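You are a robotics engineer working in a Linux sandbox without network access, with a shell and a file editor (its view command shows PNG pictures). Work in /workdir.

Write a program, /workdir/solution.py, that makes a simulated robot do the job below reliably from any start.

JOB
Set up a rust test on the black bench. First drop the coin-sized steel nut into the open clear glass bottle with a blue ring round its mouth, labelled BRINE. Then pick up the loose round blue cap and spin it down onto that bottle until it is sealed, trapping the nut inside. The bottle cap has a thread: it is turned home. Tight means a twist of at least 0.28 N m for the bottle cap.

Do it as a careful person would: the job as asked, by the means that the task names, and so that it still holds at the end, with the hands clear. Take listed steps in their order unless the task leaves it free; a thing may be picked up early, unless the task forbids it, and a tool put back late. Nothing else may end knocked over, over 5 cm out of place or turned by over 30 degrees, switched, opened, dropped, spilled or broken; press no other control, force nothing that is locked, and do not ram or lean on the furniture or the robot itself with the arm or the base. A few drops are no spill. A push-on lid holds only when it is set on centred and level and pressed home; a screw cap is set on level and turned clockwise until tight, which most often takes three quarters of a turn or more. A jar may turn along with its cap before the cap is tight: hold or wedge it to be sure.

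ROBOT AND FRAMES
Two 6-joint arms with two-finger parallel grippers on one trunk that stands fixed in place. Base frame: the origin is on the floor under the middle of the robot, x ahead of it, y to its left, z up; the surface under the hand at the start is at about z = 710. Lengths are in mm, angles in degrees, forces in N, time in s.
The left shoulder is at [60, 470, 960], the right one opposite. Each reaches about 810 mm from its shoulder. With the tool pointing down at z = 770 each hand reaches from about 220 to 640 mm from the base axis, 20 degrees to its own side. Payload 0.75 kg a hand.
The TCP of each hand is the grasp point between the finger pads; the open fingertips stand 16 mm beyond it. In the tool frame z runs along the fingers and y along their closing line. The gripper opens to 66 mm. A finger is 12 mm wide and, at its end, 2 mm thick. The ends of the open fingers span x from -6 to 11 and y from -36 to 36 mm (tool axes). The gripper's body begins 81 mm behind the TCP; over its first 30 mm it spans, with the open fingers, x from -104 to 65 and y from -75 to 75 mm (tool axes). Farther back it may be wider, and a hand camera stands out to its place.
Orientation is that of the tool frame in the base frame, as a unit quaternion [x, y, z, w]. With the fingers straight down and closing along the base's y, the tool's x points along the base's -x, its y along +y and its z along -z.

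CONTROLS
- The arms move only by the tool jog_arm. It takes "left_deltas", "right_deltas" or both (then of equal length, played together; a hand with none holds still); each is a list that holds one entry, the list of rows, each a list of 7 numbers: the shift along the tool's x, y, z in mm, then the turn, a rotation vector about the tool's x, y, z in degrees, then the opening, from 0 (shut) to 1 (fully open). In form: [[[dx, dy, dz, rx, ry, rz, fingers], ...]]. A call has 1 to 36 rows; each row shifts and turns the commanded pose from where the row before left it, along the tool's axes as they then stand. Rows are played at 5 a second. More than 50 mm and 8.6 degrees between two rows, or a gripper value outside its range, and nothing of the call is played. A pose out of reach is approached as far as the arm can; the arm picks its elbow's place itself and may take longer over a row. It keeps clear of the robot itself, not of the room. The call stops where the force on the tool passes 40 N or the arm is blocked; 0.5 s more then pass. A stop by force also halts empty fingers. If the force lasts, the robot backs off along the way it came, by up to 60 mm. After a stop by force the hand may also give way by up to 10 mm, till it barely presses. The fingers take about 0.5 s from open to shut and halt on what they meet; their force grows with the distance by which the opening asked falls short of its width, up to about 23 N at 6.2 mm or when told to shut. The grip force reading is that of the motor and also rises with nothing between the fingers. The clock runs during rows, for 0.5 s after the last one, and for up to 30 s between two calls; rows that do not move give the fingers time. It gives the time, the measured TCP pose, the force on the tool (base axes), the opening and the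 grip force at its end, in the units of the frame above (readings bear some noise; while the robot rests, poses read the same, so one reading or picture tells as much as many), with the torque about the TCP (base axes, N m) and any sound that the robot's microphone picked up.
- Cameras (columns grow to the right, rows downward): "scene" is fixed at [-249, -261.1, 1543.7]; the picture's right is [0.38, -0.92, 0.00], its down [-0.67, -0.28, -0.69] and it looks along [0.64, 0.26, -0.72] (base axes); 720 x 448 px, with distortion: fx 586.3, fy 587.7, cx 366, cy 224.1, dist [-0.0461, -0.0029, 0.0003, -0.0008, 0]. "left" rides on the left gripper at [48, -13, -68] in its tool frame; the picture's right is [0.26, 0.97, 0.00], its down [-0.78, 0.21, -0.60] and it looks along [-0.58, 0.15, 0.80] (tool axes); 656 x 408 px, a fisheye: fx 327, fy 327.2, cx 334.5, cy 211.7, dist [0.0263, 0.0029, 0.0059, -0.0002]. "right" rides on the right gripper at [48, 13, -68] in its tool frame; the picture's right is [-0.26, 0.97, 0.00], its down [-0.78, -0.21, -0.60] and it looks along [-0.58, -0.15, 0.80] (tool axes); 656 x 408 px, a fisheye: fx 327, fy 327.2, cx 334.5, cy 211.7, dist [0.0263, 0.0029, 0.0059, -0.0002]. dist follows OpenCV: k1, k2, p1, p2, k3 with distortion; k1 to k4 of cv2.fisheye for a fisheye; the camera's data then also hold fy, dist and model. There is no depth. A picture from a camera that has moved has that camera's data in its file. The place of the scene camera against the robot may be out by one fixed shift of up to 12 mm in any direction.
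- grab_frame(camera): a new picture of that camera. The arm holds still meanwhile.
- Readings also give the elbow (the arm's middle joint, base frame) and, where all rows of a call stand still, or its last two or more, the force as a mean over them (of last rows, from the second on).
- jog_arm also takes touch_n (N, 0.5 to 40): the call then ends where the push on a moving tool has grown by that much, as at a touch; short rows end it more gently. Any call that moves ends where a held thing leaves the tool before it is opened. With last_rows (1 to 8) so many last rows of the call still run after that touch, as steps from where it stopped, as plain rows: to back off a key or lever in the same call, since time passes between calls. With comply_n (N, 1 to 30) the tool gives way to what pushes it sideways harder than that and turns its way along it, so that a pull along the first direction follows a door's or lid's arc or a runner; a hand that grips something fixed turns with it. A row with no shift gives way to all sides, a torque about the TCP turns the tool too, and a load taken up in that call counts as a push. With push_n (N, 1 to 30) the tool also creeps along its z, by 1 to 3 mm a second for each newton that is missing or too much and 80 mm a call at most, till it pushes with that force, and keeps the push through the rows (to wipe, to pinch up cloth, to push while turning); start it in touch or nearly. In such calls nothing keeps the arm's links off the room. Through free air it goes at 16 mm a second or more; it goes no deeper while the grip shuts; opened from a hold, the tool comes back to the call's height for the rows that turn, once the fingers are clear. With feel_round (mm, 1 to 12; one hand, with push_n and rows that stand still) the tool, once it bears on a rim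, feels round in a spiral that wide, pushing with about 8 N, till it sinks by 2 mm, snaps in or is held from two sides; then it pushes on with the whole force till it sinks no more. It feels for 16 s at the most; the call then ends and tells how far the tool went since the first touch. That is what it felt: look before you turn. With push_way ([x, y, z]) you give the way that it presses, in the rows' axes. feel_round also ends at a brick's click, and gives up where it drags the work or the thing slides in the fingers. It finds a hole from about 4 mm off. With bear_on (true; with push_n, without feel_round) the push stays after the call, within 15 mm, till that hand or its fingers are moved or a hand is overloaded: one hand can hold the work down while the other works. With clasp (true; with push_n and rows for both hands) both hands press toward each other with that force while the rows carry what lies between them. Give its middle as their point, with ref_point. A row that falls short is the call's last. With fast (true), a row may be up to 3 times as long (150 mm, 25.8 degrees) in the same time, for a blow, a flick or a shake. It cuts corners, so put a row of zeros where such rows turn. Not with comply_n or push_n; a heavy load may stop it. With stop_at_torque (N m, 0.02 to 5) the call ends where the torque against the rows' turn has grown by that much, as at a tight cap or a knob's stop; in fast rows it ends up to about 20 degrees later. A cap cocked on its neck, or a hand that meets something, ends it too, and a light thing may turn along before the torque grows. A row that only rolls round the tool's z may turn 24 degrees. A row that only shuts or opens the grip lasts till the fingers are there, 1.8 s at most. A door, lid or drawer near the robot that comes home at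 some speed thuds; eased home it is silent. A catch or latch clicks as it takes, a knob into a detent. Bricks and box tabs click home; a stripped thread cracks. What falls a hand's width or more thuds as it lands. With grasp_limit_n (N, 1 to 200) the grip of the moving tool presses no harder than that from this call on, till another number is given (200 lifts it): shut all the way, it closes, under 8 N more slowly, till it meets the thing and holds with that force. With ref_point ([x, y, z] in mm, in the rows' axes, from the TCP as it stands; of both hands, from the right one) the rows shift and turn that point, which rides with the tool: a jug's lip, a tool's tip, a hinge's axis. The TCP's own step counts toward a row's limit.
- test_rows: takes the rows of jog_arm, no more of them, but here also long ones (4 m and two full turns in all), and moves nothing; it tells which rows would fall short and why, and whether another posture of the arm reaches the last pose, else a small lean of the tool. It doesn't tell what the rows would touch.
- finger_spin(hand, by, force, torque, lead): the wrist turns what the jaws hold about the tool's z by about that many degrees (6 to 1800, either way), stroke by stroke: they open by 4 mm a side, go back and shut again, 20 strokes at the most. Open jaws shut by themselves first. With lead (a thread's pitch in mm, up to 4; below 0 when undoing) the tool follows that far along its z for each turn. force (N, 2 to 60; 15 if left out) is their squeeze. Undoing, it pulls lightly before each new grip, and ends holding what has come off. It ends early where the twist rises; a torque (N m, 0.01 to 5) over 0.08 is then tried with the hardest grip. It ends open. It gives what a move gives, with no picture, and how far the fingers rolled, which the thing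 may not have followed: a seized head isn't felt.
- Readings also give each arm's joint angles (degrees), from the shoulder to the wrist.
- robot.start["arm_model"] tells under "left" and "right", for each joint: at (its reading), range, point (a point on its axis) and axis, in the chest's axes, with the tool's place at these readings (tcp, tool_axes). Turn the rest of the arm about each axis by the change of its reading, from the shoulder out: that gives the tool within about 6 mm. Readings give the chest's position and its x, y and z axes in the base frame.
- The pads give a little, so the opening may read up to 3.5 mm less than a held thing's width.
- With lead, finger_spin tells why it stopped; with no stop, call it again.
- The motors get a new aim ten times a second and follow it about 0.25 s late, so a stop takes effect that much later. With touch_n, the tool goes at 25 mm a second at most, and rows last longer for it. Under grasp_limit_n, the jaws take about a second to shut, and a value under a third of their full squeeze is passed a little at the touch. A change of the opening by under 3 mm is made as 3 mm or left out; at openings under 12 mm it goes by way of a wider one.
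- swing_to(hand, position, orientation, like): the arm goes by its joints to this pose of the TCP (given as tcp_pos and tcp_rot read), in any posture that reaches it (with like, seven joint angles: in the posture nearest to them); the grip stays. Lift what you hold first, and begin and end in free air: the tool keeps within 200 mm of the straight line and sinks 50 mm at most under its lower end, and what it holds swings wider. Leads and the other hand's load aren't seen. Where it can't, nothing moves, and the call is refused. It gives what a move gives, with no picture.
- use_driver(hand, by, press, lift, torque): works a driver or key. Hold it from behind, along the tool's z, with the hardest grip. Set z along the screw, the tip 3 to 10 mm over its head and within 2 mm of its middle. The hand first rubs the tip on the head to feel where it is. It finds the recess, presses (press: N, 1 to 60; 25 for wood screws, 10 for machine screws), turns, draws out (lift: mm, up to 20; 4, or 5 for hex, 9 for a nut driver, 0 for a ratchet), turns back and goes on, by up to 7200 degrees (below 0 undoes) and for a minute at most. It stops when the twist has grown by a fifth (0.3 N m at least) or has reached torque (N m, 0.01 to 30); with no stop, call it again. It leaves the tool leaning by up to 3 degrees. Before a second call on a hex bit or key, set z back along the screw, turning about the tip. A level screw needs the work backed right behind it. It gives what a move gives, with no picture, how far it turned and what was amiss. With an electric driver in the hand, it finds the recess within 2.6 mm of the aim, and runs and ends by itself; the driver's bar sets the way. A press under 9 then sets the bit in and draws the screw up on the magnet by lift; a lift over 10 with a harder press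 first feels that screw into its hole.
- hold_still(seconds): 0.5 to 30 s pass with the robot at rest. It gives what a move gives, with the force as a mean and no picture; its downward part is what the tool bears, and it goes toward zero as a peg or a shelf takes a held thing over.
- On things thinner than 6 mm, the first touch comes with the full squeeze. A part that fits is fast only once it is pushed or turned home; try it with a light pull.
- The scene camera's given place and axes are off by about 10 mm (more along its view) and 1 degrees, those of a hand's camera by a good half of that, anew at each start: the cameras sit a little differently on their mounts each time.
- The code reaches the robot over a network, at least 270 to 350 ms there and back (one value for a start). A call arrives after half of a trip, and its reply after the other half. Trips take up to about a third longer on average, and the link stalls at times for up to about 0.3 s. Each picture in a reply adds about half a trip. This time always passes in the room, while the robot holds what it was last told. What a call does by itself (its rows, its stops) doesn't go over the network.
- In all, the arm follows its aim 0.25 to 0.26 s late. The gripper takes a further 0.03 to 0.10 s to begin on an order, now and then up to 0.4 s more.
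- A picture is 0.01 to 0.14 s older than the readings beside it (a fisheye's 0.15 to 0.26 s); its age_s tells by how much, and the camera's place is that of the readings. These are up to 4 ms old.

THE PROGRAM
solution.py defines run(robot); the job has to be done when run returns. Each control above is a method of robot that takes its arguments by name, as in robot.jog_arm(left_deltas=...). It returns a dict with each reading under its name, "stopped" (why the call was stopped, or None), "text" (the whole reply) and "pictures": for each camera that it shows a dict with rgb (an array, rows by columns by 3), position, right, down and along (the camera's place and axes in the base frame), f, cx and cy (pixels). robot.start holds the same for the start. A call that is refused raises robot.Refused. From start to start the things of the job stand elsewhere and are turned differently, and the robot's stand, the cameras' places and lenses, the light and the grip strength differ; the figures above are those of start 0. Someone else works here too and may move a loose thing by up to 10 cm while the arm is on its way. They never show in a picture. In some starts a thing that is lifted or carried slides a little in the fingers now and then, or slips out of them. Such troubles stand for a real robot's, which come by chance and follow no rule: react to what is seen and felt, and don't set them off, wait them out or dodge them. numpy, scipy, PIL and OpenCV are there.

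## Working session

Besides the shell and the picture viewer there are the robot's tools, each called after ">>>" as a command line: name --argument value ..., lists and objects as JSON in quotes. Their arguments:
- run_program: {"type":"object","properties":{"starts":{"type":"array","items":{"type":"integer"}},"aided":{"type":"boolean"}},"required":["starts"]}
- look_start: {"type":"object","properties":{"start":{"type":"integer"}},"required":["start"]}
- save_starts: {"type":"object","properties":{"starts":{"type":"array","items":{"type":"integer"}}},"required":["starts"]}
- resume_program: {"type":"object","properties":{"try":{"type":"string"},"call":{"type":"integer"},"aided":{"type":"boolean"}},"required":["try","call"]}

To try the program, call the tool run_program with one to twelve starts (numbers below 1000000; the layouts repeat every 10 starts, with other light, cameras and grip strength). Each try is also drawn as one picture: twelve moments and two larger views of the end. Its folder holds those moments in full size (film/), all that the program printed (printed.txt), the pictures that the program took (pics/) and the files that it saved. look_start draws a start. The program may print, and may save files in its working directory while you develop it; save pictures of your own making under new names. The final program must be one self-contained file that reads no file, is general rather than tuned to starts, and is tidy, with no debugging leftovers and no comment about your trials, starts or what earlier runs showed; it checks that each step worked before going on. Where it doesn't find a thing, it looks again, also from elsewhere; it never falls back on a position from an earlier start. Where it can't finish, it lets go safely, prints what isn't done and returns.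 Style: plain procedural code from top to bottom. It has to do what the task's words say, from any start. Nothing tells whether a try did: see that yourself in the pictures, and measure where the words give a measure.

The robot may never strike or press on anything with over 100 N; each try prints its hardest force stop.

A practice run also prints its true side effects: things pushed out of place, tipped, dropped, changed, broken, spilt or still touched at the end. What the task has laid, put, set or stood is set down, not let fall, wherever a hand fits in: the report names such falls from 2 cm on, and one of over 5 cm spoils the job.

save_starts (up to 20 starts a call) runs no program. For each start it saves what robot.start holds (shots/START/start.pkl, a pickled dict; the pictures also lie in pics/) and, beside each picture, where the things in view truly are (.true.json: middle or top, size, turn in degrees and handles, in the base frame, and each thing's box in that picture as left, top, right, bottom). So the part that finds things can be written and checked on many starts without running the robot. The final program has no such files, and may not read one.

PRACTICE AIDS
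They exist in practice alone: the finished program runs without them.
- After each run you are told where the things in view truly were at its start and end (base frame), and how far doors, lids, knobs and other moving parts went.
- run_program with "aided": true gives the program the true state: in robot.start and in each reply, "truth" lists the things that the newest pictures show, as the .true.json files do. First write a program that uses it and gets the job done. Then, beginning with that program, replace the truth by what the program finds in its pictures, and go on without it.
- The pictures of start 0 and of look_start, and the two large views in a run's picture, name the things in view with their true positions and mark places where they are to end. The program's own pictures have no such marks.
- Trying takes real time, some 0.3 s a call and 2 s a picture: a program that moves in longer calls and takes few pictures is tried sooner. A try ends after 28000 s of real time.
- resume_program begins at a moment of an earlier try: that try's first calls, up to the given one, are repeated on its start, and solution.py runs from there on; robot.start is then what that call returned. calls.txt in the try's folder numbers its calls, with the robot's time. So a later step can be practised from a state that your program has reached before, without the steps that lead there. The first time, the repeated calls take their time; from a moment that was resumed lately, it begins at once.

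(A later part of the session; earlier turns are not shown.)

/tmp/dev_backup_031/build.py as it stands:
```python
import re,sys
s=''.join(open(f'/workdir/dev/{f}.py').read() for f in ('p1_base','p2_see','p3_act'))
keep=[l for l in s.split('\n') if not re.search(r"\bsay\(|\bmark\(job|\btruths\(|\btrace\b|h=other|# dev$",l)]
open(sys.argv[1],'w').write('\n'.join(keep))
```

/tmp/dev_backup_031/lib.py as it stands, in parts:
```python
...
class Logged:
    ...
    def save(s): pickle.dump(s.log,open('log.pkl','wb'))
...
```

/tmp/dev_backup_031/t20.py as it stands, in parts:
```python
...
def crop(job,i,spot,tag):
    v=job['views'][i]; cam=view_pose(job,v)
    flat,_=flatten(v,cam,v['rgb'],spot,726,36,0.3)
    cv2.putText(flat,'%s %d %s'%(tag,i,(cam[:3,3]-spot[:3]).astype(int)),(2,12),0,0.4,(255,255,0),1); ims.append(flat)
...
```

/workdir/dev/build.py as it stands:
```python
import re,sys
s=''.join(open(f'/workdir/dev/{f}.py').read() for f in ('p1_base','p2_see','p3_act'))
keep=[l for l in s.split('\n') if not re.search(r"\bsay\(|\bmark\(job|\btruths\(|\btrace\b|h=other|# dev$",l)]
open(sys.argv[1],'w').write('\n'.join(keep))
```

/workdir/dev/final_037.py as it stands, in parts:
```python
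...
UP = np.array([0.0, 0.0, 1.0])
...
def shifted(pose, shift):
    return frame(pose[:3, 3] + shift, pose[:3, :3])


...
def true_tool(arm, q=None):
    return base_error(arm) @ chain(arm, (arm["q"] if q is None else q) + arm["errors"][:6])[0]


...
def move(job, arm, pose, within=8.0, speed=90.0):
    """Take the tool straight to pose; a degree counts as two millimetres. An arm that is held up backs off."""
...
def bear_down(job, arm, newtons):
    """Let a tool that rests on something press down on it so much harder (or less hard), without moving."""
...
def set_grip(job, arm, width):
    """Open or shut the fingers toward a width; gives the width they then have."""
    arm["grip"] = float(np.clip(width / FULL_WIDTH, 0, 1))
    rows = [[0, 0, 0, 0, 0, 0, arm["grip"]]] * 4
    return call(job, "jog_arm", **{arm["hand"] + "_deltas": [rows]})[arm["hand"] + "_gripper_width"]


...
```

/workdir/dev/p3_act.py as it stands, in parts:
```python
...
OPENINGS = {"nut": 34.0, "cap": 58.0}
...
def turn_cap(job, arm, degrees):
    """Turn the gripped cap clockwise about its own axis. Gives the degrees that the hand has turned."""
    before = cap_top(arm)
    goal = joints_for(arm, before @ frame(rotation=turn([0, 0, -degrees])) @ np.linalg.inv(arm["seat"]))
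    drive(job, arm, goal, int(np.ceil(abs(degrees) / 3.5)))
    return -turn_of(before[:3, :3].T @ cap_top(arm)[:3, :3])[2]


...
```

```bash
cd /workdir && sed -n 900,1475p solution.py | head -c 29000
```

```text
    return 2 * max(0, 25 - gap) + 1.5 * (25 - clutter.min()) + 150 * (touching > 0) + touching


def in_range(arm, q):
    return np.all((q > arm["range"][:, 0] + MARGINS) & (q < arm["range"][:, 1] - MARGINS))


def awkwardness(job, arm, pose, opening, gap=np.inf):
    """The cost of working at pose and coming down to it from above; infinite where that can't be done."""
    above = shifted(pose, UP * max(10.0, CLEAR_Z - pose[2, 3]))
    reach = max(stretch(arm, pose), stretch(arm, above))
    cost = np.inf if reach > LONGEST_STRETCH else crowding(job, pose, opening, gap)
    if cost == np.inf:
        return cost
    ahead = bearing(arm, carry(pose, [0, 0, -WRIST]))
    q = np.array([-arm["side"] * ahead, 30, 90, 0, 50, arm["side"] * (heading(pose[:3, :3]) - ahead)])
    for end in (above, pose):
        q = joints_for(arm, end, q)
        if not in_range(arm, q) or q[4] < LEAST_BEND:
            return np.inf
    lean = np.degrees(np.arccos(np.clip(-pose[2, 2], -1, 1)))
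    return cost + 0.6 * lean + 0.03 * abs(q[5]) + max(0, reach - EASY_STRETCH)


def pinch_pose(top, height, yaw, pitch, gap=1.5):
    """The pose that has a thing between the fingertips, which end gap over its underside."""
    rotation = pointing_down(yaw, pitch)
    tips = np.r_[top[:2], top[2] - height + gap + 6 * abs(np.sin(np.radians(pitch)))]
    tips[:2] += rotation[:2, 2] / rotation[2, 2] * (tips[2] - top[2] + height / 2)
    return frame(tips - TIP * rotation[:, 2], rotation)


def bench_pinch(spot, yaw, pitch):
    return pinch_pose(spot, spot[2] - BENCH, yaw, pitch)


def best_pinch(job, arm, name, spot, pitch):
    """The least awkward heading for a hand to pinch a thing that lies at spot, and its cost."""
    yaws = HEADINGS if name == "cap" else spot[3] + np.arange(0, 360, 90 if spot[2] > BENCH + NUT_HEIGHT + 4 else 60)
    poses = [bench_pinch(spot, yaw, pitch) for yaw in yaws]
    return min((awkwardness(job, arm, pose, OPENINGS[name], gap_to_bottle(job, hand_points(pose, OPENINGS[name]))), yaw)
               for pose, yaw in zip(poses, yaws))


def drop_pose(job, yaw, pitch):
    """The pose that has the nut just over the middle of the bottle's mouth."""
    return pinch_pose(np.r_[job["bottle"][:2], MOUTH_Z + 3 + NUT_HEIGHT], NUT_HEIGHT, yaw, pitch)


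def best_drop(job, arm):
    """The least awkward way for a hand to hold the nut over the bottle: its cost, heading and pitch."""
    ahead = bearing(arm, job["bottle"])
    return min((awkwardness(job, arm, drop_pose(job, ahead + aside, pitch), NUT_WIDTH), ahead + aside, pitch)
               for aside in (-30, 0, 30) for pitch in LEANS + (-40,))


def cap_pose(job, yaw, pitch):
    """The pose that has the cap between the fingers while it sits on the bottle."""
    return pinch_pose(np.r_[job["bottle"][:2], SEATED_Z], CAP_HEIGHT, yaw, pitch, 2.5)


def best_stroke(job, arm, pitch, length, holder=None):
    """The least awkward clockwise stroke of so many degrees on the cap: its cost and its first heading."""
    poses = [cap_pose(job, yaw, pitch) for yaw in HEADINGS]
    gaps = [np.inf] * len(poses)
    if holder is not None:
        in_the_way = cKDTree(carry(holder, BODY_POINTS))
        gaps = [in_the_way.query(hand_points(pose, OPENINGS["cap"]))[0].min() + 10 for pose in poses]
    costs = [awkwardness(job, arm, pose, OPENINGS["cap"], gap) for pose, gap in zip(poses, gaps)] * 2
    return min((max(costs[i:i + length // 10 + 1]), yaw) for i, yaw in enumerate(HEADINGS))


def level_joints(arm, pose):
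    ahead = -arm["side"] * bearing(arm, carry(pose, [0, 0, -WRIST]))
    return joints_for(arm, pose, np.array([ahead, 35, 125, 0, -70, 0]))


def hold_pose(job, yaw, back=4.0):
    """The pose that has the bottle's shoulder between the fingers of a level hand, or that is so far back from it."""
    rotation = pointing_down(yaw, -90)
    return frame(np.r_[job["bottle"][:2], HOLD_Z] - back * rotation[:, 2], rotation)


def best_hold(job, arm):
    """The least awkward heading from which a hand can hold the bottle, and its cost."""
    plans = []
    for aside in range(-70, 71, 10):
        yaw = bearing(arm, job["bottle"]) + aside
        poses = [hold_pose(job, yaw), hold_pose(job, yaw, STANDOFF)]
        cost = 0.2 * abs(aside) + max(crowding(job, pose, FULL_WIDTH) for pose in poses)
        for pose in poses + [shifted(poses[1], UP * (SWING_Z - HOLD_Z))]:
            q = level_joints(arm, pose)
            if not in_range(arm, q) or q[4] > -2 * LEAST_BEND or stretch(arm, pose) > EASY_STRETCH:
                cost = np.inf
        plans.append((cost, yaw))
    return min(plans)


# ---------------------------------------------------------------- picking up and putting down

def holds(job, arm, name):
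    return WIDTHS[name][0] < job["reading"][arm["hand"] + "_gripper_width"] < WIDTHS[name][1]


def release(job, arm):
    """Stop pressing down, and open the fingers wide."""
    if arm["pressing"]:
        if is_level(arm):
            set_grip(job, arm, job["reading"][arm["hand"] + "_gripper_width"] + 2)
        bear_down(job, arm, -arm["pressing"])
    arm["load"] = None
    set_grip(job, arm, FULL_WIDTH)


def pick_up(job, arm, name, yaw, pitch):
    """Come down on a thing, looking on the way, and pinch it. Tells whether it is in the hand."""
    go_over(job, arm, bench_pinch(job[name], yaw, pitch))
    set_grip(job, arm, OPENINGS[name])
    for height in (CLEAR_Z - BENCH - 20, 70, 25, 0):
        pose = bench_pinch(job[name], yaw, pitch)
        if height == 0:
            place(job, arm, shifted(pose, UP * 9), 1.0, 2)
            place(job, arm, pose, 0.5, 0.8, 20)
        elif height <= 70:
            place(job, arm, shifted(pose, UP * height), 1.5, 3, 70)
        view = look(job, arm)
        ring = nearest(find_rings(job, view), job["bottle"], 150)
        seen = nearest(FINDERS[name](job, view), job[name], 150)
        if seen is None and height >= 70:
            continue
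        if seen is None:
            find_again(job, arm, name)
            return False
        if not stays(job, name, seen, 8 if height else 2.5) or ring is not None and not stays(job, "bottle", ring, 8):
            return False
    if name == "nut":
        step_to(job, arm, shifted(pose, -UP * 3), 10)
    set_grip(job, arm, 0)
    if not holds(job, arm, name):
        set_grip(job, arm, OPENINGS[name])
        return False
    arm["load"], arm["pitch"] = name, pitch
    return True


def put_down(job, arm, spot):
    """Set what the hand holds down on the bench at spot, and let go."""
    name, pitch = arm["load"], arm["pitch"]
    _, yaw = best_pinch(job, arm, name, spot, pitch)
    pose = bench_pinch(spot, yaw, pitch)
    go_over(job, arm, pose)
    place(job, arm, shifted(pose, UP * 12), 2, 2, 70)
    step_to(job, arm, shifted(pose, UP), 15)
    set_grip(job, arm, OPENINGS[name])
    job[name], arm["load"] = np.r_[spot[:3], yaw, job[name][4:]], None
    rise(job, arm)


def delivery_costs(job, name):
    """What it costs to take a thing to the bottle, for each hand and each pitch at which it may pick the thing up.

    A hand that leans forward over the cap cannot see the bottle's ring past it, so it can only move the cap nearer.
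    """
    if name == "nut":
        drops = {hand: best_drop(job, job[hand])[0] for hand in HANDS}
        return {(hand, pitch): drops[hand] for hand in HANDS for pitch in (0, 12, -12, 24, -24, 36, 48)}
    return {(hand, pitch): best_stroke(job, job[hand], pitch, SETTING_TURN)[0] if pitch <= 0 else np.inf
            for hand in HANDS for pitch in LEANS + (12, 24, 36)}


def move_nearer(job, arm):
    """Set what the hand holds down where it can best be picked up for its way to the bottle."""
    name = arm["load"]
    deliveries = delivery_costs(job, name)
    hand, pitch = min(deliveries, key=deliveries.get)
    spots = [np.array([x, y, job[name][2], 0]) for x in range(250, 371, 30) for y in range(-160, 161, 40)
             if name == "cap" or np.linalg.norm(job["cap"][:2] - [x, y]) > 70]
    put_down(job, arm, min(spots, key=lambda spot: best_pinch(job, arm, name, spot, arm["pitch"])[0]
                           + best_pinch(job, job[hand], name, spot, pitch)[0]))


def fetch(job, name):
    """Get a thing into a hand that can take it to the bottle; if need be it is first moved nearer."""
    blocked = []
    for _ in range(12):
        deliveries = delivery_costs(job, name)
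        detour = min(deliveries.values()) + 45
        plans = []
        for (hand, pitch), delivery in deliveries.items():
            cost, yaw = best_pinch(job, job[hand], name, job[name], pitch)
            cost += min(delivery, detour) + 300 * blocked.count((hand, pitch))
            plans.append((cost, hand, yaw, pitch, delivery <= detour))
        cost, hand, yaw, pitch, direct = min(plans)
        if cost == np.inf:
            raise Unfinished("no hand can get at the %s and take it to the bottle" % name)
        try:
            held = pick_up(job, job[hand], name, yaw, pitch)
        except Blocked:
            blocked.append((hand, pitch))
            continue
        if held and direct:
            return job[hand]
        if held:
            move_nearer(job, job[hand])
    raise Unfinished("the %s could not be picked up" % name)


# ---------------------------------------------------------------- the nut

def release_nut(job, arm):
    """Take the held nut over the bottle's mouth, looking on the way, and let it go. Tells whether that was done."""
    for _ in range(6):
        cost, yaw, pitch = best_drop(job, arm)
        if cost == np.inf:
            put_down(job, arm, job["nut"])
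            return False
        go_over(job, arm, drop_pose(job, yaw, pitch))
        for lowered in (False, True):
            if lowered:
                place(job, arm, drop_pose(job, yaw, pitch), 1.0, 1.5, 30)
            seen = see_ring(job, look(job, arm))
            if not holds(job, arm, "nut"):
                return False
            if seen is None:
                find_again(job, arm, "bottle")
            if not stays(job, "bottle", seen, 2.5 if lowered else 8):
                break
        else:
            set_grip(job, arm, NUT_WIDTH + 10)
            return True
    raise Unfinished("the nut could not be brought over the bottle's mouth")


def peering_pose(job, arm, yaw, pitch, roll, back):
    """A pose that has the camera over the bottle's mouth, or so far back from it."""
    rotation = pointing_down(yaw, pitch, roll)
    eye = np.r_[job["bottle"][:2], CLEAR_Z + 75] - back * turn([0, 0, yaw])[:, 0]
    return frame(eye - rotation @ arm["mount"][:3, 3], rotation)


def nut_in_bottle(job, arm):
    """Look down into the bottle from a few places, till the nut is seen on its bottom."""
    ahead = bearing(arm, job["bottle"])
    for pitch, back in ((0, 80), (15, 0), (-10, 115)):
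        poses = [peering_pose(job, arm, ahead + aside, pitch, roll, back)
                 for aside in (0, 90, -90) for roll in (0, 25, -25)]
        pose = min(poses, key=lambda pose: awkwardness(job, arm, pose, FULL_WIDTH))
        if awkwardness(job, arm, pose, FULL_WIDTH) < np.inf:
            go_over(job, arm, pose)
            view = look(job, arm)
            stays(job, "bottle", see_ring(job, view), 0)
            if sunken_nut(job, view):
                return True
    return False


def drop_nut(job):
    """Get the nut into the bottle. It is in if it is seen there, or was let go over it and is nowhere else."""
    for _ in range(6):
        arm = fetch(job, "nut")
        released = release_nut(job, arm)
        arm["load"] = None
        rise(job, arm)
        set_grip(job, arm, FULL_WIDTH)
        if released and nut_in_bottle(job, arm):
            return
        found = search(job, arm, "nut")
        if found is None or np.linalg.norm(found[:2] - job["bottle"][:2]) < BOTTLE_RADIUS:
            if released or nut_in_bottle(job, arm):
                return
            raise Unfinished("the nut slipped from the fingers and is nowhere to be seen")
        job["nut"] = found
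    raise Unfinished("the nut did not get into the bottle")


# ---------------------------------------------------------------- the cap

SETTING_TURN = 60
LEAST_TURN = 150                 # a cap that binds sooner may be cocked: it is eased back and turned down anew


def cap_top(arm):
    return true_tool(arm) @ arm["seat"]


def backed(pose, distance):
    return shifted(pose, -distance * pose[:3, 2])


def meeting_poses(giver):
    """Poses of two level hands that face each other high over the bench, the upside-down cap between them."""
    taking = frame([330, 0, 1000], pointing_down(0, 0, -90 * giver["side"]))
    seat = np.linalg.inv(pinch_pose(np.zeros(3), CAP_HEIGHT, 0, 0))
    givings = [taking @ seat @ frame([0, 0, -CAP_HEIGHT], turn([0, 0, roll]) @ turn([180, 0, 0]))
               @ np.linalg.inv(giver["seat"]) for roll in (90, -90)]
    return max(givings, key=lambda pose: pose[2, 0]), taking, seat


def turn_cap_over(job, giver):
    """Pass the upside-down cap to the other hand, which takes it by its closed side and sets it down."""
    taker = other(job, giver)
    giving, taking, seat = meeting_poses(giver)
    park(job, taker)
    park(job, giver)
    set_grip(job, taker, FULL_WIDTH)
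    for arm, pose in ((giver, giving), (taker, taking)):
        move(job, arm, backed(pose, 80))
    place(job, giver, giving, 1.5, 1.5, 60)
    for back in (40, 22):
        place(job, taker, backed(taking, back), 1.0, 1.0)
        view = take_view(job, taker)
        taker["seat"] = np.linalg.inv(true_tool(taker)) @ taking @ seat
        seen = holds(job, giver, "cap") and follow_cap(job, view, [5, 5, 5, 1, 1, 0.01, 0.01])
        if seen:
            taking = shifted(taking, cap_top(taker)[:3, 3] - (taking @ seat)[:3, 3])
    place(job, taker, taking, 0.7, 0.7, 20)
    set_grip(job, taker, 0)
    keeper, idle = (taker, giver) if holds(job, taker, "cap") else (giver, taker)
    release(job, idle)
    taker["load"], taker["pitch"] = ("cap" if keeper is taker else None), 0
    for arm in (idle, keeper):
        move(job, arm, backed(true_tool(arm), 80), speed=50)
    park(job, idle)
    park(job, keeper)
    if holds(job, keeper, "cap"):
        move_nearer(job, keeper)
    else:
        release(job, keeper)


def turn_cap(job, arm, degrees):
    """Turn the gripped cap clockwise about its own axis. Gives the degrees that the hand has turned."""
    before = cap_top(arm)
    goal = joints_for(arm, before @ frame(rotation=turn([0, 0, -degrees])) @ np.linalg.inv(arm["seat"]))
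    drive(job, arm, goal, int(np.ceil(abs(degrees) / 3.5)))
    return -turn_of(before[:3, :3].T @ cap_top(arm)[:3, :3])[2]


def setting_pose(job, arm, yaw, height):
    """The pose that has the held cap level, with its rim so high over the bottle's mouth."""
    return frame([*job["bottle"][:2], MOUTH_Z + CAP_HEIGHT + height], turn([0, 0, yaw])) @ np.linalg.inv(arm["seat"])


def bring_cap(job, arm, first_seat):
    """Take the held cap to just over the bottle's mouth, looking at both on the way. Tells whether it is there."""
    for _ in range(6):
        cost, yaw = best_stroke(job, arm, arm["pitch"], SETTING_TURN)
        if cost == np.inf:
            return False
        go_over(job, arm, setting_pose(job, arm, yaw, 0))
        for lowered in (False, True, True, True):
            if lowered:
                place(job, arm, setting_pose(job, arm, yaw, 4), 0.35, 1.5, 25)
            view = look(job, arm)
            if not holds(job, arm, "cap") or not follow_cap(job, view, [3, 0.3, 3, 0.3, 2, 0.01, 0.01]):
                return False
            slide = np.linalg.inv(first_seat) @ arm["seat"]
            if np.linalg.norm(slide[:3, 3]) > 7 or np.linalg.norm(turn_of(slide[:3, :3])) > 12:
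                return False
            seen = see_ring(job, view)
            if seen is None:
                find_again(job, arm, "bottle")
            if not stays(job, "bottle", seen, 6):
                break
            top = cap_top(arm)
            if lowered and np.linalg.norm(top[:2, 3] - seen[:2]) < 0.9 and np.linalg.norm(top[:2, 2]) < 0.045:
                return True
    return False


def rim_height(arm):
    """How high the rim of the held cap is over the bottle's mouth."""
    return cap_top(arm)[2, 3] - CAP_HEIGHT - MOUTH_Z


def sink_cap(job, arm):
    """Lower the cap over the neck in short steps, centring it anew with each. Tells whether it went down."""
    yaw = heading(cap_top(arm)[:3, :3])
    place(job, arm, setting_pose(job, arm, yaw, 1.5), 0.35, 1.0, 15)
    for twist in (0, 0, 0, 0, 10, -10, 10, -10):
        if rim_height(arm) > -3.5:
            step_to(job, arm, setting_pose(job, arm, yaw - twist, rim_height(arm) - (0.5 if twist else 2.0)), 8)
    if rim_height(arm) < -3.5:
        step_to(job, arm, setting_pose(job, arm, yaw, -12), 12)
    return rim_height(arm) < -6


def start_thread(job, arm):
    """Turn the cap a little under a light push, so that it takes the thread. Gives the degrees turned."""
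    arm["load"] = None
    bear_down(job, arm, 5)
    turned = turn_cap(job, arm, 20) + turn_cap(job, arm, 20)
    bear_down(job, arm, -5)
    return turned


def see_capped_bottle(job, arm, reach):
    """Look at the cap on the bottle. Tells whether it is within reach of where it was thought to be."""
    return stays(job, "bottle", nearest(find_seated_caps(job, look(job, arm)), job["bottle"], 150), reach)


def set_cap_on(job):
    """Put the cap on the bottle and start it on the thread. Gives the degrees turned."""
    for _ in range(6):
        arm = fetch(job, "cap")
        view = look(job, arm)
        tool = true_tool(arm)
        arm["seat"] = np.linalg.inv(tool) @ frame(job["cap"][:3], turn([0, 0, heading(tool[:3, :3])]))
        follow_cap(job, view, [3, 3, 0.03, 0.02, 0.02, 0.3, 1.5])
        if upside_down(job, view):
            turn_cap_over(job, arm)
            continue
        first_seat, turned = arm["seat"], None
        for _ in range(5):
            if not bring_cap(job, arm, first_seat):
                break
            if sink_cap(job, arm):
                turned = start_thread(job, arm)
                break
        if turned is None and holds(job, arm, "cap"):
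            put_down(job, arm, job["cap"])
        release(job, arm)
        rise(job, arm)
        if see_capped_bottle(job, arm, 150):
            return turned or 0.0
        find_again(job, arm, "cap")
    raise Unfinished("the cap did not get on the bottle's neck")


def plan_turning(job):
    """Share out the work on the capped bottle: who turns, how, and from where the other holds."""
    plans = []
    for hand in HANDS:
        hold_cost, hold_yaw = best_hold(job, other(job, job[hand]))
        for pitch in LEANS:
            length = 80 if pitch else 280
            cost, yaw = best_stroke(job, job[hand], pitch, length, hold_pose(job, hold_yaw))
            plans.append((cost + hold_cost / 3 + 15 * bool(pitch), hand, yaw, pitch, length, hold_yaw))
    if min(plans)[0] == np.inf:
        raise Unfinished("the hands cannot both get at the bottle")
    return min(plans)[1:]


def hold_bottle(job, holder, hold_yaw, turner, yaw, pitch):
    """Take the bottle's shoulder between the fingers of a level hand, while the other hand watches from above."""
    park(job, turner)
    park(job, holder)
    set_grip(job, holder, FULL_WIDTH)
    swing(job, holder, level_joints(holder, shifted(hold_pose(job, hold_yaw, STANDOFF), UP * (SWING_Z - HOLD_Z))))
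    move(job, holder, hold_pose(job, hold_yaw, STANDOFF), within=5, speed=60)
    move(job, turner, shifted(cap_pose(job, yaw, pitch), UP * (CLEAR_Z - SEATED_Z)), within=5)
    for back in (35, 18, 4):
        if not see_capped_bottle(job, turner, 8 if back == 35 else 3):
            return False
        place(job, holder, hold_pose(job, hold_yaw, back), 1.0, 1.2, 25)
    set_grip(job, holder, 60)
    bear_down(job, holder, 16)
    width = set_grip(job, holder, 0)
    return 46 < width < 64 and see_capped_bottle(job, turner, 6)


def twist_on(job, arm):
    """The clockwise twist on the cap in N m, as the turning hand or the holding hand feels it."""
    return max(job["reading"][arm["hand"] + "_moment"][2], -job["reading"][other(job, arm)["hand"] + "_moment"][2])


def is_tight(twists):
    return twists[-1] >= AIMED_TWIST or np.count_nonzero(np.array(twists[-8:]) > TIGHT) >= 5


def stroke(job, arm, yaw, pitch, length, twists):
    """Grip the cap and turn it under a light push, noting the twist after each step, till it is tight,
    the stroke is used up or the fingers slide off. Gives the degrees turned."""
    set_grip(job, arm, OPENINGS["cap"])
    move(job, arm, shifted(cap_pose(job, yaw, pitch), UP * 25), within=4, speed=50)
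    place(job, arm, cap_pose(job, yaw, pitch), 0.6, 1.0, 25)
    width, turned = set_grip(job, arm, 0), 0.0
    if holds(job, arm, "cap"):
        arm["seat"] = np.linalg.inv(cap_pose(job, yaw, pitch)) @ frame([*job["bottle"][:2], SEATED_Z])
        bear_down(job, arm, 5)
        for _ in range(60):
            step = np.clip((AIMED_TWIST + 0.05 - max(twists[-3:])) / 0.03, 4, 16)
            turned += turn_cap(job, arm, np.sign(length) * min(abs(length - turned), step))
            twists.append(twist_on(job, arm))
            slid = job["reading"][arm["hand"] + "_gripper_width"] < width - 1.2
            if slid or abs(turned) > abs(length) - 2 or length > 0 and is_tight(twists):
                break
        bear_down(job, arm, -5)
    set_grip(job, arm, OPENINGS["cap"])
    move(job, arm, shifted(true_tool(arm), UP * 25), within=5, speed=40)
    return turned


def screw_cap_down(job, turned):
    """Hold the bottle with one hand and turn the cap with the other till it is tight. Gives the last twist."""
    for _ in range(5):
        hand, yaw, pitch, length, hold_yaw = plan_turning(job)
        turner, holder = job[hand], other(job, job[hand])
        if hold_bottle(job, holder, hold_yaw, turner, yaw, pitch):
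            break
        park(job, turner)
        release(job, holder)
        park(job, holder)
        find_again(job, turner, "capped bottle")
    else:
        raise Unfinished("the bottle could not be held")
    twists, eased = [0.0], False
    for _ in range(6 + 900 // length):
        turned += stroke(job, turner, yaw, pitch, length, twists)
        if is_tight(twists):
            if turned > LEAST_TURN or eased:
                return max(twists[-8:])
            turned += stroke(job, turner, yaw - 80, pitch, -80, twists)
            twists, eased = [0.0], True
        move(job, turner, shifted(cap_pose(job, yaw, pitch), UP * 35), within=5)
        if not see_capped_bottle(job, turner, 15):
            raise Unfinished("the cap is no longer on the bottle")
    raise Unfinished("the cap did not get tight")


# ---------------------------------------------------------------- the job

def find_things(job):
    """Find the bottle, the nut and the cap in the views taken so far, and note what else is on the bench."""
    for name in ("bottle", "nut", "cap"):
        found = agreed(job, job["views"], FINDERS[name], 3)
        if found is None:
            find_again(job, job["left"], name)
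        else:
            job[name] = found
    map_clutter(job)


def let_go(job):
    """Set down what is still held, free the bottle and take both hands away."""
    for arm in sorted((job[hand] for hand in HANDS), key=is_level):
        if arm["load"] and holds(job, arm, arm["load"]):
            put_down(job, arm, job[arm["load"]])
        release(job, arm)
        park(job, arm)


def insist(job, step, *arguments):
    """Do a step of the job. Where an arm is held up, free both hands and begin the step anew."""
    for _ in range(2):
        try:
            return step(job, *arguments)
        except Blocked:
            let_go(job)
    return step(job, *arguments)


def run(robot):
    """Do the whole job, and leave the hands open and clear whatever comes of it."""
    job = {"robot": robot, "reading": robot.start, "views": [], "links": []}
    job.update((hand, describe_arm(robot.start, hand)) for hand in HANDS)
    to_do = ["drop the nut into the bottle", "set the cap on the bottle", "turn the cap tight",
             "leave the bottle standing"]
    try:
        measure_arms(job)
        insist(job, find_things)
        insist(job, drop_nut)
        to_do.pop(0)
        turned = insist(job, set_cap_on)
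        to_do.pop(0)
        twist = insist(job, screw_cap_down, turned)
        to_do.pop(0)
        let_go(job)
        find_again(job, job["left"], "capped bottle")
        print("Done: the nut is in the bottle and the cap is tight, at a twist of %.2f N m as read." % twist)
    except (Unfinished, robot.Refused) as trouble:
        print("Not done: %s. The reason: %s." % ("; ".join(to_do), trouble))
    try:
        let_go(job)
    except (Unfinished, robot.Refused) as trouble:
        print("The hands could not be taken clear: %s." % trouble)
```

```bash
cd /workdir && ls dev | tr '\n' ' '; echo; ls runs/038_start219 runs/039_start219 runs/038_start219/film runs/039_start219/pics | head -80; cat runs/038_start219/printed.txt | head -30; echo ----; cat runs/039_start219/printed.txt | head -30; cat dev/dev_solution.py | head -80
```

```text
__pycache__ build.py clut.py dev_solution.py devtools.py final_032.py final_037.py fitm.py fitm2.py head.py lg.py lib.py lm.py mont.py p1_base.py p2_see.py p3_act.py p3_old.py shownotes.py slam.py summ.py t1.py t10.py t11.py t12.py t13.py t14.py t15.py t16.py t17.py t18.py t19.py t2.py t20.py t21.py t22.py t23.py t24.py t25.py t26.py t27.py t28.py t29.py t3.py t30.py t31.py t32.py t33.py t34.py t35.py t36.py t4.py t5.py t6.py t7.py t8.py t9.py vv.py 
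runs/038_start219:
calls.txt
film
film.png
pics
printed.txt
solution.py

runs/038_start219/film:
00_0s.png
01_27s.png
02_54s.png
03_75s.png
04_104s.png
05_132s.png
06_202s.png
07_254s.png
08_319s.png
09_395s.png
10_496s.png
11_558s.png

runs/039_start219:
calls.txt
film
film.png
pics
printed.txt
solution.py

runs/039_start219/pics:
315_scene.json
315_scene.png
None [('left', [385.7, -74.5, 820.9], [0.8, -2.3, 12.8], [0.03, 0.12, -0.49], 59.7, [54.5, 55.8, 0.0, 92.5, -17.3, -58.6, 8.6]), ('right', [396.6, -78.2, 856.6], [8.4, 10.5, 0.1], [0.25, 0.11, 0.55], 39.9, [50.2, 40.2, 0.0, 68.3, -2.3, 73.6, 88.8])]
[('lab bottle', [394.0, -76.0, 780.0], 1), ('bottle cap', [394.0, -75.0, 846.0], 1)]
----
None [('left', [376.8, -81.8, 829.4], [-2.5, -6.2, 16.4], [0.25, 0.29, -0.02], 57.3, [55.5, 55.3, 0.0, 92.3, -17.6, -59.0, 9.2]), ('right', [395.1, -80.6, 862.8], [-6.4, -5.6, -30.2], [0.8, -0.79, 0.0], 57.0, [50.1, 40.3, 0.0, 66.9, -2.1, 76.4, 91.1])]
[('lab bottle', [386.0, -84.0, 787.0], 2), ('bottle cap', [387.0, -84.0, 853.0], 2)]
exec(open('/workdir/dev/head.py').read())
def run(robot):
    logged_run(robot)
```

```bash
cd /workdir && cat runs/039_start219/solution.py; echo ------; cat dev/head.py; echo ------; cat dev/devtools.py | head -150
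```

```text
def run(robot):
    s=robot.start
    print(s['stopped'],[(h,s[h+'_tcp_pos'],s[h+'_force'],s[h+'_moment'],s[h+'_gripper_width'],s[h+'_joint angles']) for h in ('left','right')])
    o=robot.grab_frame(camera='scene')
    print([(t['name'],t['centre'],t['tilt']) for t in o.get('truth',[]) if t['name'] in('bottle cap','lab bottle')])
------
import sys; sys.path.insert(0,'/workdir/dev')
from devtools import *
for _f in ('p1_base','p2_see','p3_act'): exec(compile(open(f'/workdir/dev/{_f}.py').read(),_f,'exec'))
def resume(robot,path):
    job=pickle.load(open('/workdir/runs/'+path,'rb')); job['robot']=robot
    for h in HANDS: job[h].setdefault('pressing',0.0)
    call(job,'hold_still',seconds=0.5)
    return job
def begin(robot):
    job={"robot":robot,"reading":robot.start,"views":[],"links":[]}
    for h in HANDS: job[h]=describe_arm(robot.start,h)
    measure_arms(job); find_things(job)
    for h in HANDS: say(h,job[h]['errors'])
    for n in ('nut','cap','bottle'): say(n,job[n])
    mark(job,'cal')
    return job
def truths(job,tag):
    T=job['robot'].truth()
    f=lambda t: t and (t['centre'],t['yaw'],t['tilt'],t['foot_top_z'])
    say('TRUTH',tag,'t=%.0f'%job['reading']['time_s'],*[(n,f(T.get(n))) for n in ('nut','bottle cap','lab bottle')])
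def rest(job,stage=0):
    import traceback
    try:
        if stage<1: drop_nut(job); truths(job,'nut'); mark(job,'nut')
        turned=40
        if stage<2: turned=set_cap_on(job); truths(job,'on'); mark(job,'on')
        say('TWIST',screw_cap_down(job,turned)); truths(job,'tight')
    except (Unfinished,job['robot'].Refused) as e:
        say('FAIL',repr(e),traceback.format_exc()); print('FAIL',repr(e))
    let_go(job); job['robot'].grab_frame(camera='scene'); truths(job,'end'); dump(job,'job_end.pkl')
whole=run
def logged_run(robot):
    robot=Logged(robot)
    try: whole(robot)
    finally:
        robot.grab_frame(camera='scene'); truths(robot.job,'end'); dump(robot.job,'job_end.pkl'); robot.save()
------
import pickle, os, time, numpy as np
np.set_printoptions(suppress=True,linewidth=200,precision=2)
class Logged:
    def __init__(s,robot):
        s.r=robot; s.start=robot.start; s.Refused=robot.Refused; s.log=[('start',{},robot.start)]
    def __getattr__(s,n):
        f=getattr(s.r,n)
        def g(**k):
            o=f(**k); s.log.append((n,k,o)); return o
        return g
    def save(s): pickle.dump(s.log,open('log.pkl','wb'))
    def truth(s):
        T={}
        for n,k,o in s.log:
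            for t in o.get('truth',[]) or []: T[t['name']]=t
        return T
def say(*a):
    with open('notes.txt','a') as f: print(*a,file=f)
def dump(job,name='job.pkl'):
    pickle.dump({k:v for k,v in job.items() if k!='robot'},open(name,'wb'))
def mark(job,name):
    n=len(job['robot'].log)-1
    say('MARK',name,'call',n); dump(job,f'job_{name}.pkl')
```

```bash
cd /workdir && cat > solution.py <<'EOF'
from PIL import Image
def show(robot,s,tag,cams=('scene',)):
    print(tag,s['stopped'],[(h,s[h+'_tcp_pos'],s[h+'_force'],s[h+'_moment'],s[h+'_gripper_width'],s[h+'_grip_force']) for h in ('left','right')])
    for c in cams:
        o=robot.grab_frame(camera=c)
        Image.fromarray(o['pictures'][c]['rgb']).save('%s_%s.png'%(tag,c))
    print('   ',[(t['name'],t['centre'],t['tilt'],t['yaw']) for t in o.get('truth',[]) if t['name'] in('bottle cap','lab bottle')])
def run(robot):
    s=robot.start
    print(s['right_tcp_rot'],s['left_tcp_rot'])
    show(robot,s,'a',('left','right','scene'))
    for w in (46,52,58):
        s=robot.jog_arm(right_deltas=[[[0,0,0,0,0,0,w/66]]*4])
        show(robot,s,'w%d'%w,('left','right','scene'))
EOF
```

```text
(no output)
```

>>> resume_program --try "037_start219" --call 267 --aided true

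```text
start 219: the program ran to its end; ended at 573 s after 15 calls; force stops 0; side effects: reagent is still touched; reagent/cap is still touched; picture: runs/040_start219/film.png
truly, at the start (base frame, mm): nut middle [265.0, -170.0, 714.0], turned 62.0 degrees; lab bottle middle [398.0, -75.0, 780.0], turned 15.0 degrees; bottle cap middle [300.0, 170.0, 718.0], turned -90.0 degrees; conical flask middle [530.0, -20.0, 782.0], turned -90.0 degrees; pad of report forms middle [490.0, -290.0, 714.0], turned -85.0 degrees; marker cap middle [476.0, 146.0, 718.0], turned -176.0 degrees; stirrer plate stir dial middle [573.0, 105.0, 760.0], turned to 0.0 degrees (shut 0.0, open 180.0); petri dish middle [500.0, -140.0, 717.0], turned -90.0 degrees; marker pen middle [471.0, 197.0, 719.0], turned -176.0 degrees; stirrer plate heat dial middle [573.0, 195.0, 760.0], turned to 270.0 degrees (shut 270.0, open 0.0); lab balance tare button middle [641.0, -300.0, 771.0], slid to -0.0 (shut 0.0, open 2.0); lab balance side door middle [760.0, -342.0, 902.0], slid to 0.0 (shut 0.0, open 108.0); measuring cylinder middle [700.0, -40.0, 835.0], turned -90.0 degrees; small lab beaker middle [561.0, 321.0, 748.0], turned -120.0 degrees
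truly, at the end (base frame, mm): lab bottle middle [388.0, -79.0, 781.0], turned 11.0 degrees; bottle cap middle [389.0, -80.0, 846.0], turned 86.0 degrees; conical flask middle [530.0, -20.0, 782.0], turned -90.0 degrees; petri dish middle [500.0, -140.0, 717.0], turned -90.0 degrees; pad of report forms middle [490.0, -290.0, 714.0], turned -85.0 degrees; stirrer plate stir dial middle [573.0, 105.0, 760.0], turned to 0.0 degrees (shut 0.0, open 180.0); measuring cylinder middle [700.0, -40.0, 835.0], turned -90.0 degrees; marker pen middle [471.0, 197.0, 719.0], turned -176.0 degrees; stirrer plate heat dial middle [573.0, 195.0, 760.0], turned to 270.0 degrees (shut 270.0, open 0.0); lab balance tare button middle [641.0, -300.0, 771.0], slid to -0.0 (shut 0.0, open 2.0); stirrer plate middle [715.0, 150.0, 760.0], turned -90.0 degrees; balance pan middle [761.0, -240.0, 803.0], turned -90.0 degrees; lab balance middle [735.0, -240.0, 865.0], turned -90.0 degrees; small lab beaker middle [561.0, 321.0, 748.0], turned -120.0 degrees
truly, parts that move: stirrer plate stir dial turns from 0 (shut) to 180 (open) degrees: 0 at the start, 0 to 0 on the way, 0 at the end; stirrer plate heat dial turns from 270 (shut) to 0 (open) degrees: 270 at the start, 270 to 270 on the way, 270 at the end; lab balance tare button slides from 0 (shut) to 2 (open) mm: -0 at the start, -0 to -0 on the way, -0 at the end; lab balance side door slides from 0 (shut) to 108 (open) mm: 0 at the start, 0 to 0 on the way, 0 at the end
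[0.33, 0.944, -0.025, 0.011] [0.406, 0.585, -0.398, 0.578]
a None [('left', [385.0, -74.9, 821.2], [-1.3, -1.1, 13.9], [0.06, 0.22, -0.31], 59.4, 29.1), ('right', [396.2, -78.5, 856.7], [-12.7, -13.7, -10.8], [0.52, -0.57, 0.54], 39.9, 32.6)]
    [('lab bottle', [394.0, -77.0, 780.0], 1, 12.0), ('bottle cap', [394.0, -75.0, 846.0], 1, 87.0)]
w46 None [('left', [382.9, -76.2, 821.1], [-0.7, -1.9, 14.2], [-0.22, 0.05, -0.07], 59.1, 27.4), ('right', [396.7, -78.7, 856.6], [0.0, 2.8, -12.5], [-0.06, -0.07, 0.04], 45.6, 0.0)]
    [('lab bottle', [391.0, -78.0, 780.0], 1, 11.0), ('bottle cap', [392.0, -77.0, 846.0], 1, 87.0)]
w52 None [('left', [381.2, -77.1, 821.3], [-2.2, -1.7, 14.4], [-0.2, 0.03, -0.01], 59.1, 27.6), ('right', [397.1, -78.1, 856.5], [3.5, 6.4, -11.9], [-0.11, -0.01, 0.01], 51.3, 0.0)]
    [('lab bottle', [390.0, -78.0, 780.0], 1, 11.0), ('bottle cap', [391.0, -78.0, 846.0], 1, 86.0)]
w58 None [('left', [379.4, -78.3, 821.6], [-2.9, -3.0, 14.1], [-0.17, 0.02, -0.06], 59.1, 27.0), ('right', [397.3, -77.7, 856.5], [-4.7, -2.1, -15.8], [0.45, -0.5, 0.11], 57.6, 0.0)]
    [('lab bottle', [388.0, -79.0, 781.0], 1, 11.0), ('bottle cap', [389.0, -80.0, 846.0], 1, 86.0)]
```

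```bash
cd /workdir && cp dev/final_037.py solution.py && ls runs | tail -3
```

```text
038_start219
039_start219
040_start219
```

```bash
cd /workdir && ls runs/040_start219 && python3 - <<'EOF'
from PIL import Image
d='runs/040_start219/'
ims=[[Image.open(d+'%s_%s.png'%(t,c)).convert('RGB') for c in ('left','right')] for t in ('a','w58')]
W,H=656,408
m=Image.new('RGB',(2*W,2*H))
for i,r in enumerate(ims):
    for j,im in enumerate(r): m.paste(im,(j*W,i*H))
m.save('pics/m_219_open.png')
EOF
```

```text
a_left.png
a_right.png
a_scene.png
calls.txt
film
film.png
pics
printed.txt
solution.py
w46_left.png
w46_right.png
w46_scene.png
w52_left.png
w52_right.png
w52_scene.png
w58_left.png
w58_right.png
w58_scene.png
```

View /workdir/pics/m_219_open.png

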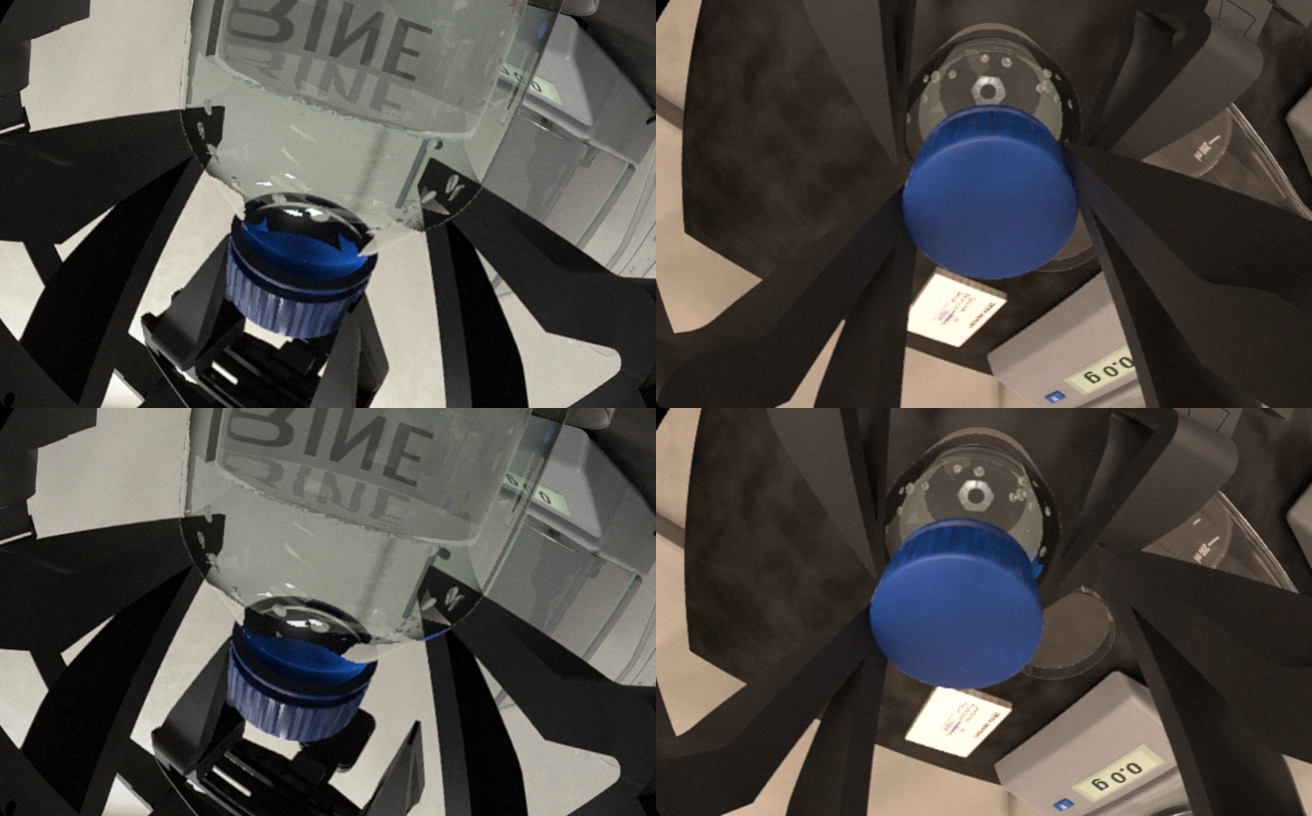

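```bash
cd /workdir && python3 - <<'EOF'
from PIL import Image
import numpy as np
d='runs/040_start219/'
m=Image.new('RGB',(1300,1000))
def g(im): 
    a=np.array(im).astype(float)/255
    return Image.fromarray((a**0.55*255).astype('uint8'))
for i,t in enumerate(('a','w58')):
    m.paste(g(Image.open(d+t+'_left.png').convert('RGB').crop((190,195,320,295)).resize((650,500),Image.BICUBIC)),(0,500*i))
    x0=190 if i==0 else 160
    m.paste(g(Image.open(d+t+'_right.png').convert('RGB').crop((x0,130,x0+130,230)).resize((650,500),Image.BICUBIC)),(650,500*i))
m.save('pics/m_219_zoom.png')
EOF
```

```text
(no output)
```

View /workdir/pics/m_219_zoom.png

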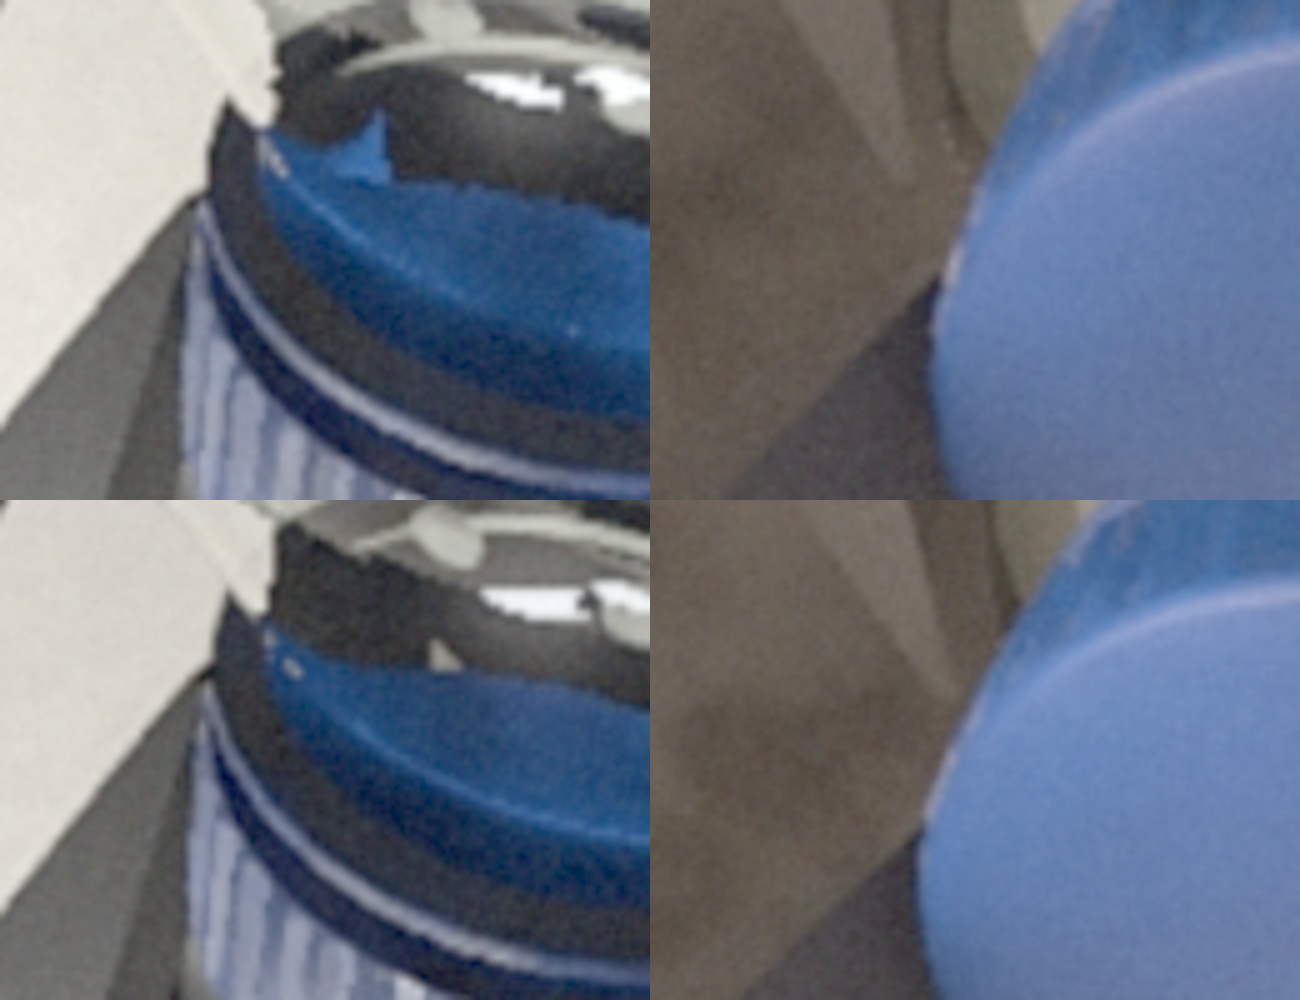

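```bash
cd /workdir && cat > solution.py <<'EOF'
import numpy as np
def show(robot,s,tag):
    print(tag,s['stopped'],'L',s['left_tcp_pos'],s['left_force'],'R',s['right_tcp_pos'],s['right_force'],s['right_moment'],s['right_gripper_width'],s['right_joint angles'][-1])
def run(robot):
    g=58/66
    J=lambda r,n=1: robot.jog_arm(right_deltas=[[list(r)+[g]]*n+[[0,0,0,0,0,0,g]]])
    show(robot,J([0]*6,3),'open')
    for i in range(4): show(robot,J([0,0,0,0,0,-2],2),'back4')
    for i in range(4): show(robot,J([0,0,-2,0,0,0],3),'up6')
EOF
```

```text
(no output)
```

>>> resume_program --try "037_start219" --call 267

```text
start 219: the program ran to its end; ended at 574 s after 9 calls; force stops 0; side effects: reagent is still touched; picture: runs/041_start219/film.png
truly, at the start (base frame, mm): nut middle [265.0, -170.0, 714.0], turned 62.0 degrees; lab bottle middle [398.0, -75.0, 780.0], turned 15.0 degrees; bottle cap middle [300.0, 170.0, 718.0], turned -90.0 degrees; conical flask middle [530.0, -20.0, 782.0], turned -90.0 degrees; pad of report forms middle [490.0, -290.0, 714.0], turned -85.0 degrees; marker cap middle [476.0, 146.0, 718.0], turned -176.0 degrees; stirrer plate stir dial middle [573.0, 105.0, 760.0], turned to 0.0 degrees (shut 0.0, open 180.0); petri dish middle [500.0, -140.0, 717.0], turned -90.0 degrees; marker pen middle [471.0, 197.0, 719.0], turned -176.0 degrees; stirrer plate heat dial middle [573.0, 195.0, 760.0], turned to 270.0 degrees (shut 270.0, open 0.0); lab balance tare button middle [641.0, -300.0, 771.0], slid to -0.0 (shut 0.0, open 2.0); lab balance side door middle [760.0, -342.0, 902.0], slid to 0.0 (shut 0.0, open 108.0); measuring cylinder middle [700.0, -40.0, 835.0], turned -90.0 degrees; small lab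 beaker middle [561.0, 321.0, 748.0], turned -120.0 degrees
truly, at the end (base frame, mm): lab bottle middle [388.0, -78.0, 781.0], turned 11.0 degrees; bottle cap middle [389.0, -79.0, 846.0], turned 86.0 degrees; conical flask middle [530.0, -20.0, 782.0], turned -90.0 degrees; petri dish middle [500.0, -140.0, 717.0], turned -90.0 degrees; marker cap middle [476.0, 146.0, 718.0], turned -176.0 degrees; pad of report forms middle [490.0, -290.0, 714.0], turned -85.0 degrees; stirrer plate stir dial middle [573.0, 105.0, 760.0], turned to 0.0 degrees (shut 0.0, open 180.0); marker pen middle [471.0, 197.0, 719.0], turned -176.0 degrees; measuring cylinder middle [700.0, -40.0, 835.0], turned -90.0 degrees; stirrer plate heat dial middle [573.0, 195.0, 760.0], turned to 270.0 degrees (shut 270.0, open 0.0); lab balance tare button middle [641.0, -300.0, 771.0], slid to -0.0 (shut 0.0, open 2.0); stirrer plate middle [715.0, 150.0, 760.0], turned -90.0 degrees; balance pan middle [761.0, -240.0, 803.0], turned -90.0 degrees; lab balance middle [735.0, -240.0, 865.0], turned -90.0 degrees; small lab beaker middle [561.0, 321.0, 748.0], turned -120.0 degrees
truly, parts that move: stirrer plate stir dial turns from 0 (shut) to 180 (open) degrees: 0 at the start, 0 to 0 on the way, 0 at the end; stirrer plate heat dial turns from 270 (shut) to 0 (open) degrees: 270 at the start, 270 to 270 on the way, 270 at the end; lab balance tare button slides from 0 (shut) to 2 (open) mm: -0 at the start, -0 to -0 on the way, -0 at the end; lab balance side door slides from 0 (shut) to 108 (open) mm: 0 at the start, 0 to 0 on the way, 0 at the end
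open None L [378.8, -78.1, 821.2] [-2.2, -2.8, 14.4] R [396.6, -78.0, 856.5] [1.3, 3.2, -14.6] [-0.06, -0.03, 0.09] 57.3 90.9
back4 None L [379.0, -78.0, 821.1] [-2.8, -3.6, 14.0] R [395.7, -77.0, 856.2] [1.2, 3.8, -14.4] [0.0, -0.18, -0.14] 57.3 87.9
back4 None L [379.9, -78.1, 821.2] [-4.0, -1.0, 15.8] R [398.5, -79.7, 857.8] [0.1, 0.9, -7.3] [0.32, -0.15, -0.06] 57.9 83.7
back4 None L [379.9, -78.0, 821.1] [-3.6, -0.9, 14.8] R [398.5, -79.7, 858.5] [-1.3, -0.5, -6.5] [0.29, -0.1, -0.08] 57.9 79.2
back4 None L [379.9, -77.9, 821.1] [-3.7, -0.8, 14.3] R [398.9, -79.2, 859.4] [0.6, 1.0, -6.8] [0.23, -0.07, -0.04] 57.9 75.3
up6 None L [379.9, -77.9, 821.1] [-4.0, 0.5, 15.6] R [398.8, -79.9, 862.7] [-2.1, -0.6, -8.9] [0.35, -0.21, -0.04] 57.9 75.3
up6 None L [379.9, -77.8, 821.1] [-4.2, 0.8, 15.3] R [398.8, -79.9, 868.3] [-1.2, -2.8, -9.1] [0.37, -0.24, -0.06] 57.9 75.3
up6 None L [379.9, -77.8, 821.1] [-4.4, 0.0, 15.4] R [399.1, -80.0, 874.5] [-2.0, -2.2, -8.8] [0.37, -0.22, -0.01] 57.9 75.2
up6 None L [379.9, -77.8, 821.1] [-3.9, 0.7, 14.8] R [399.0, -80.1, 879.9] [-2.0, -1.5, -8.7] [0.35, -0.23, -0.03] 57.9 75.2
```

```bash
cd /workdir && cp dev/final_037.py solution.py && ls runs | tail -1
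```

```text
041_start219
```

```bash
cd /workdir && python3 - <<'EOF'
p='dev/p3_act.py'
s=open(p).read()
old='''        bear_down(job, arm, -5)
    set_grip(job, arm, OPENINGS["cap"])
    move(job, arm, shifted(true_tool(arm), UP * 25), within=5, speed=40)
    return turned
'''
new='''        bear_down(job, arm, -5)
    set_grip(job, arm, OPENINGS["cap"])
    if turned:                   # turning the open hand back frees a fingertip that has caught on the cap's rim
        turn_cap(job, arm, np.clip(-turned, -14, 14))
    move(job, arm, shifted(true_tool(arm), UP * 25), within=5, speed=40)
    return turned
'''
assert s.count(old)==1
open(p,'w').write(s.replace(old,new))
EOF
python3 dev/build.py /workdir/solution.py && diff dev/final_037.py solution.py; cp solution.py dev/final_042.py; python3 -m py_compile solution.py && echo ok
```

```text
1388a1389,1390
>     if turned:                   # turning the open hand back frees a fingertip that has caught on the cap's rim
>         turn_cap(job, arm, np.clip(-turned, -14, 14))
ok
```

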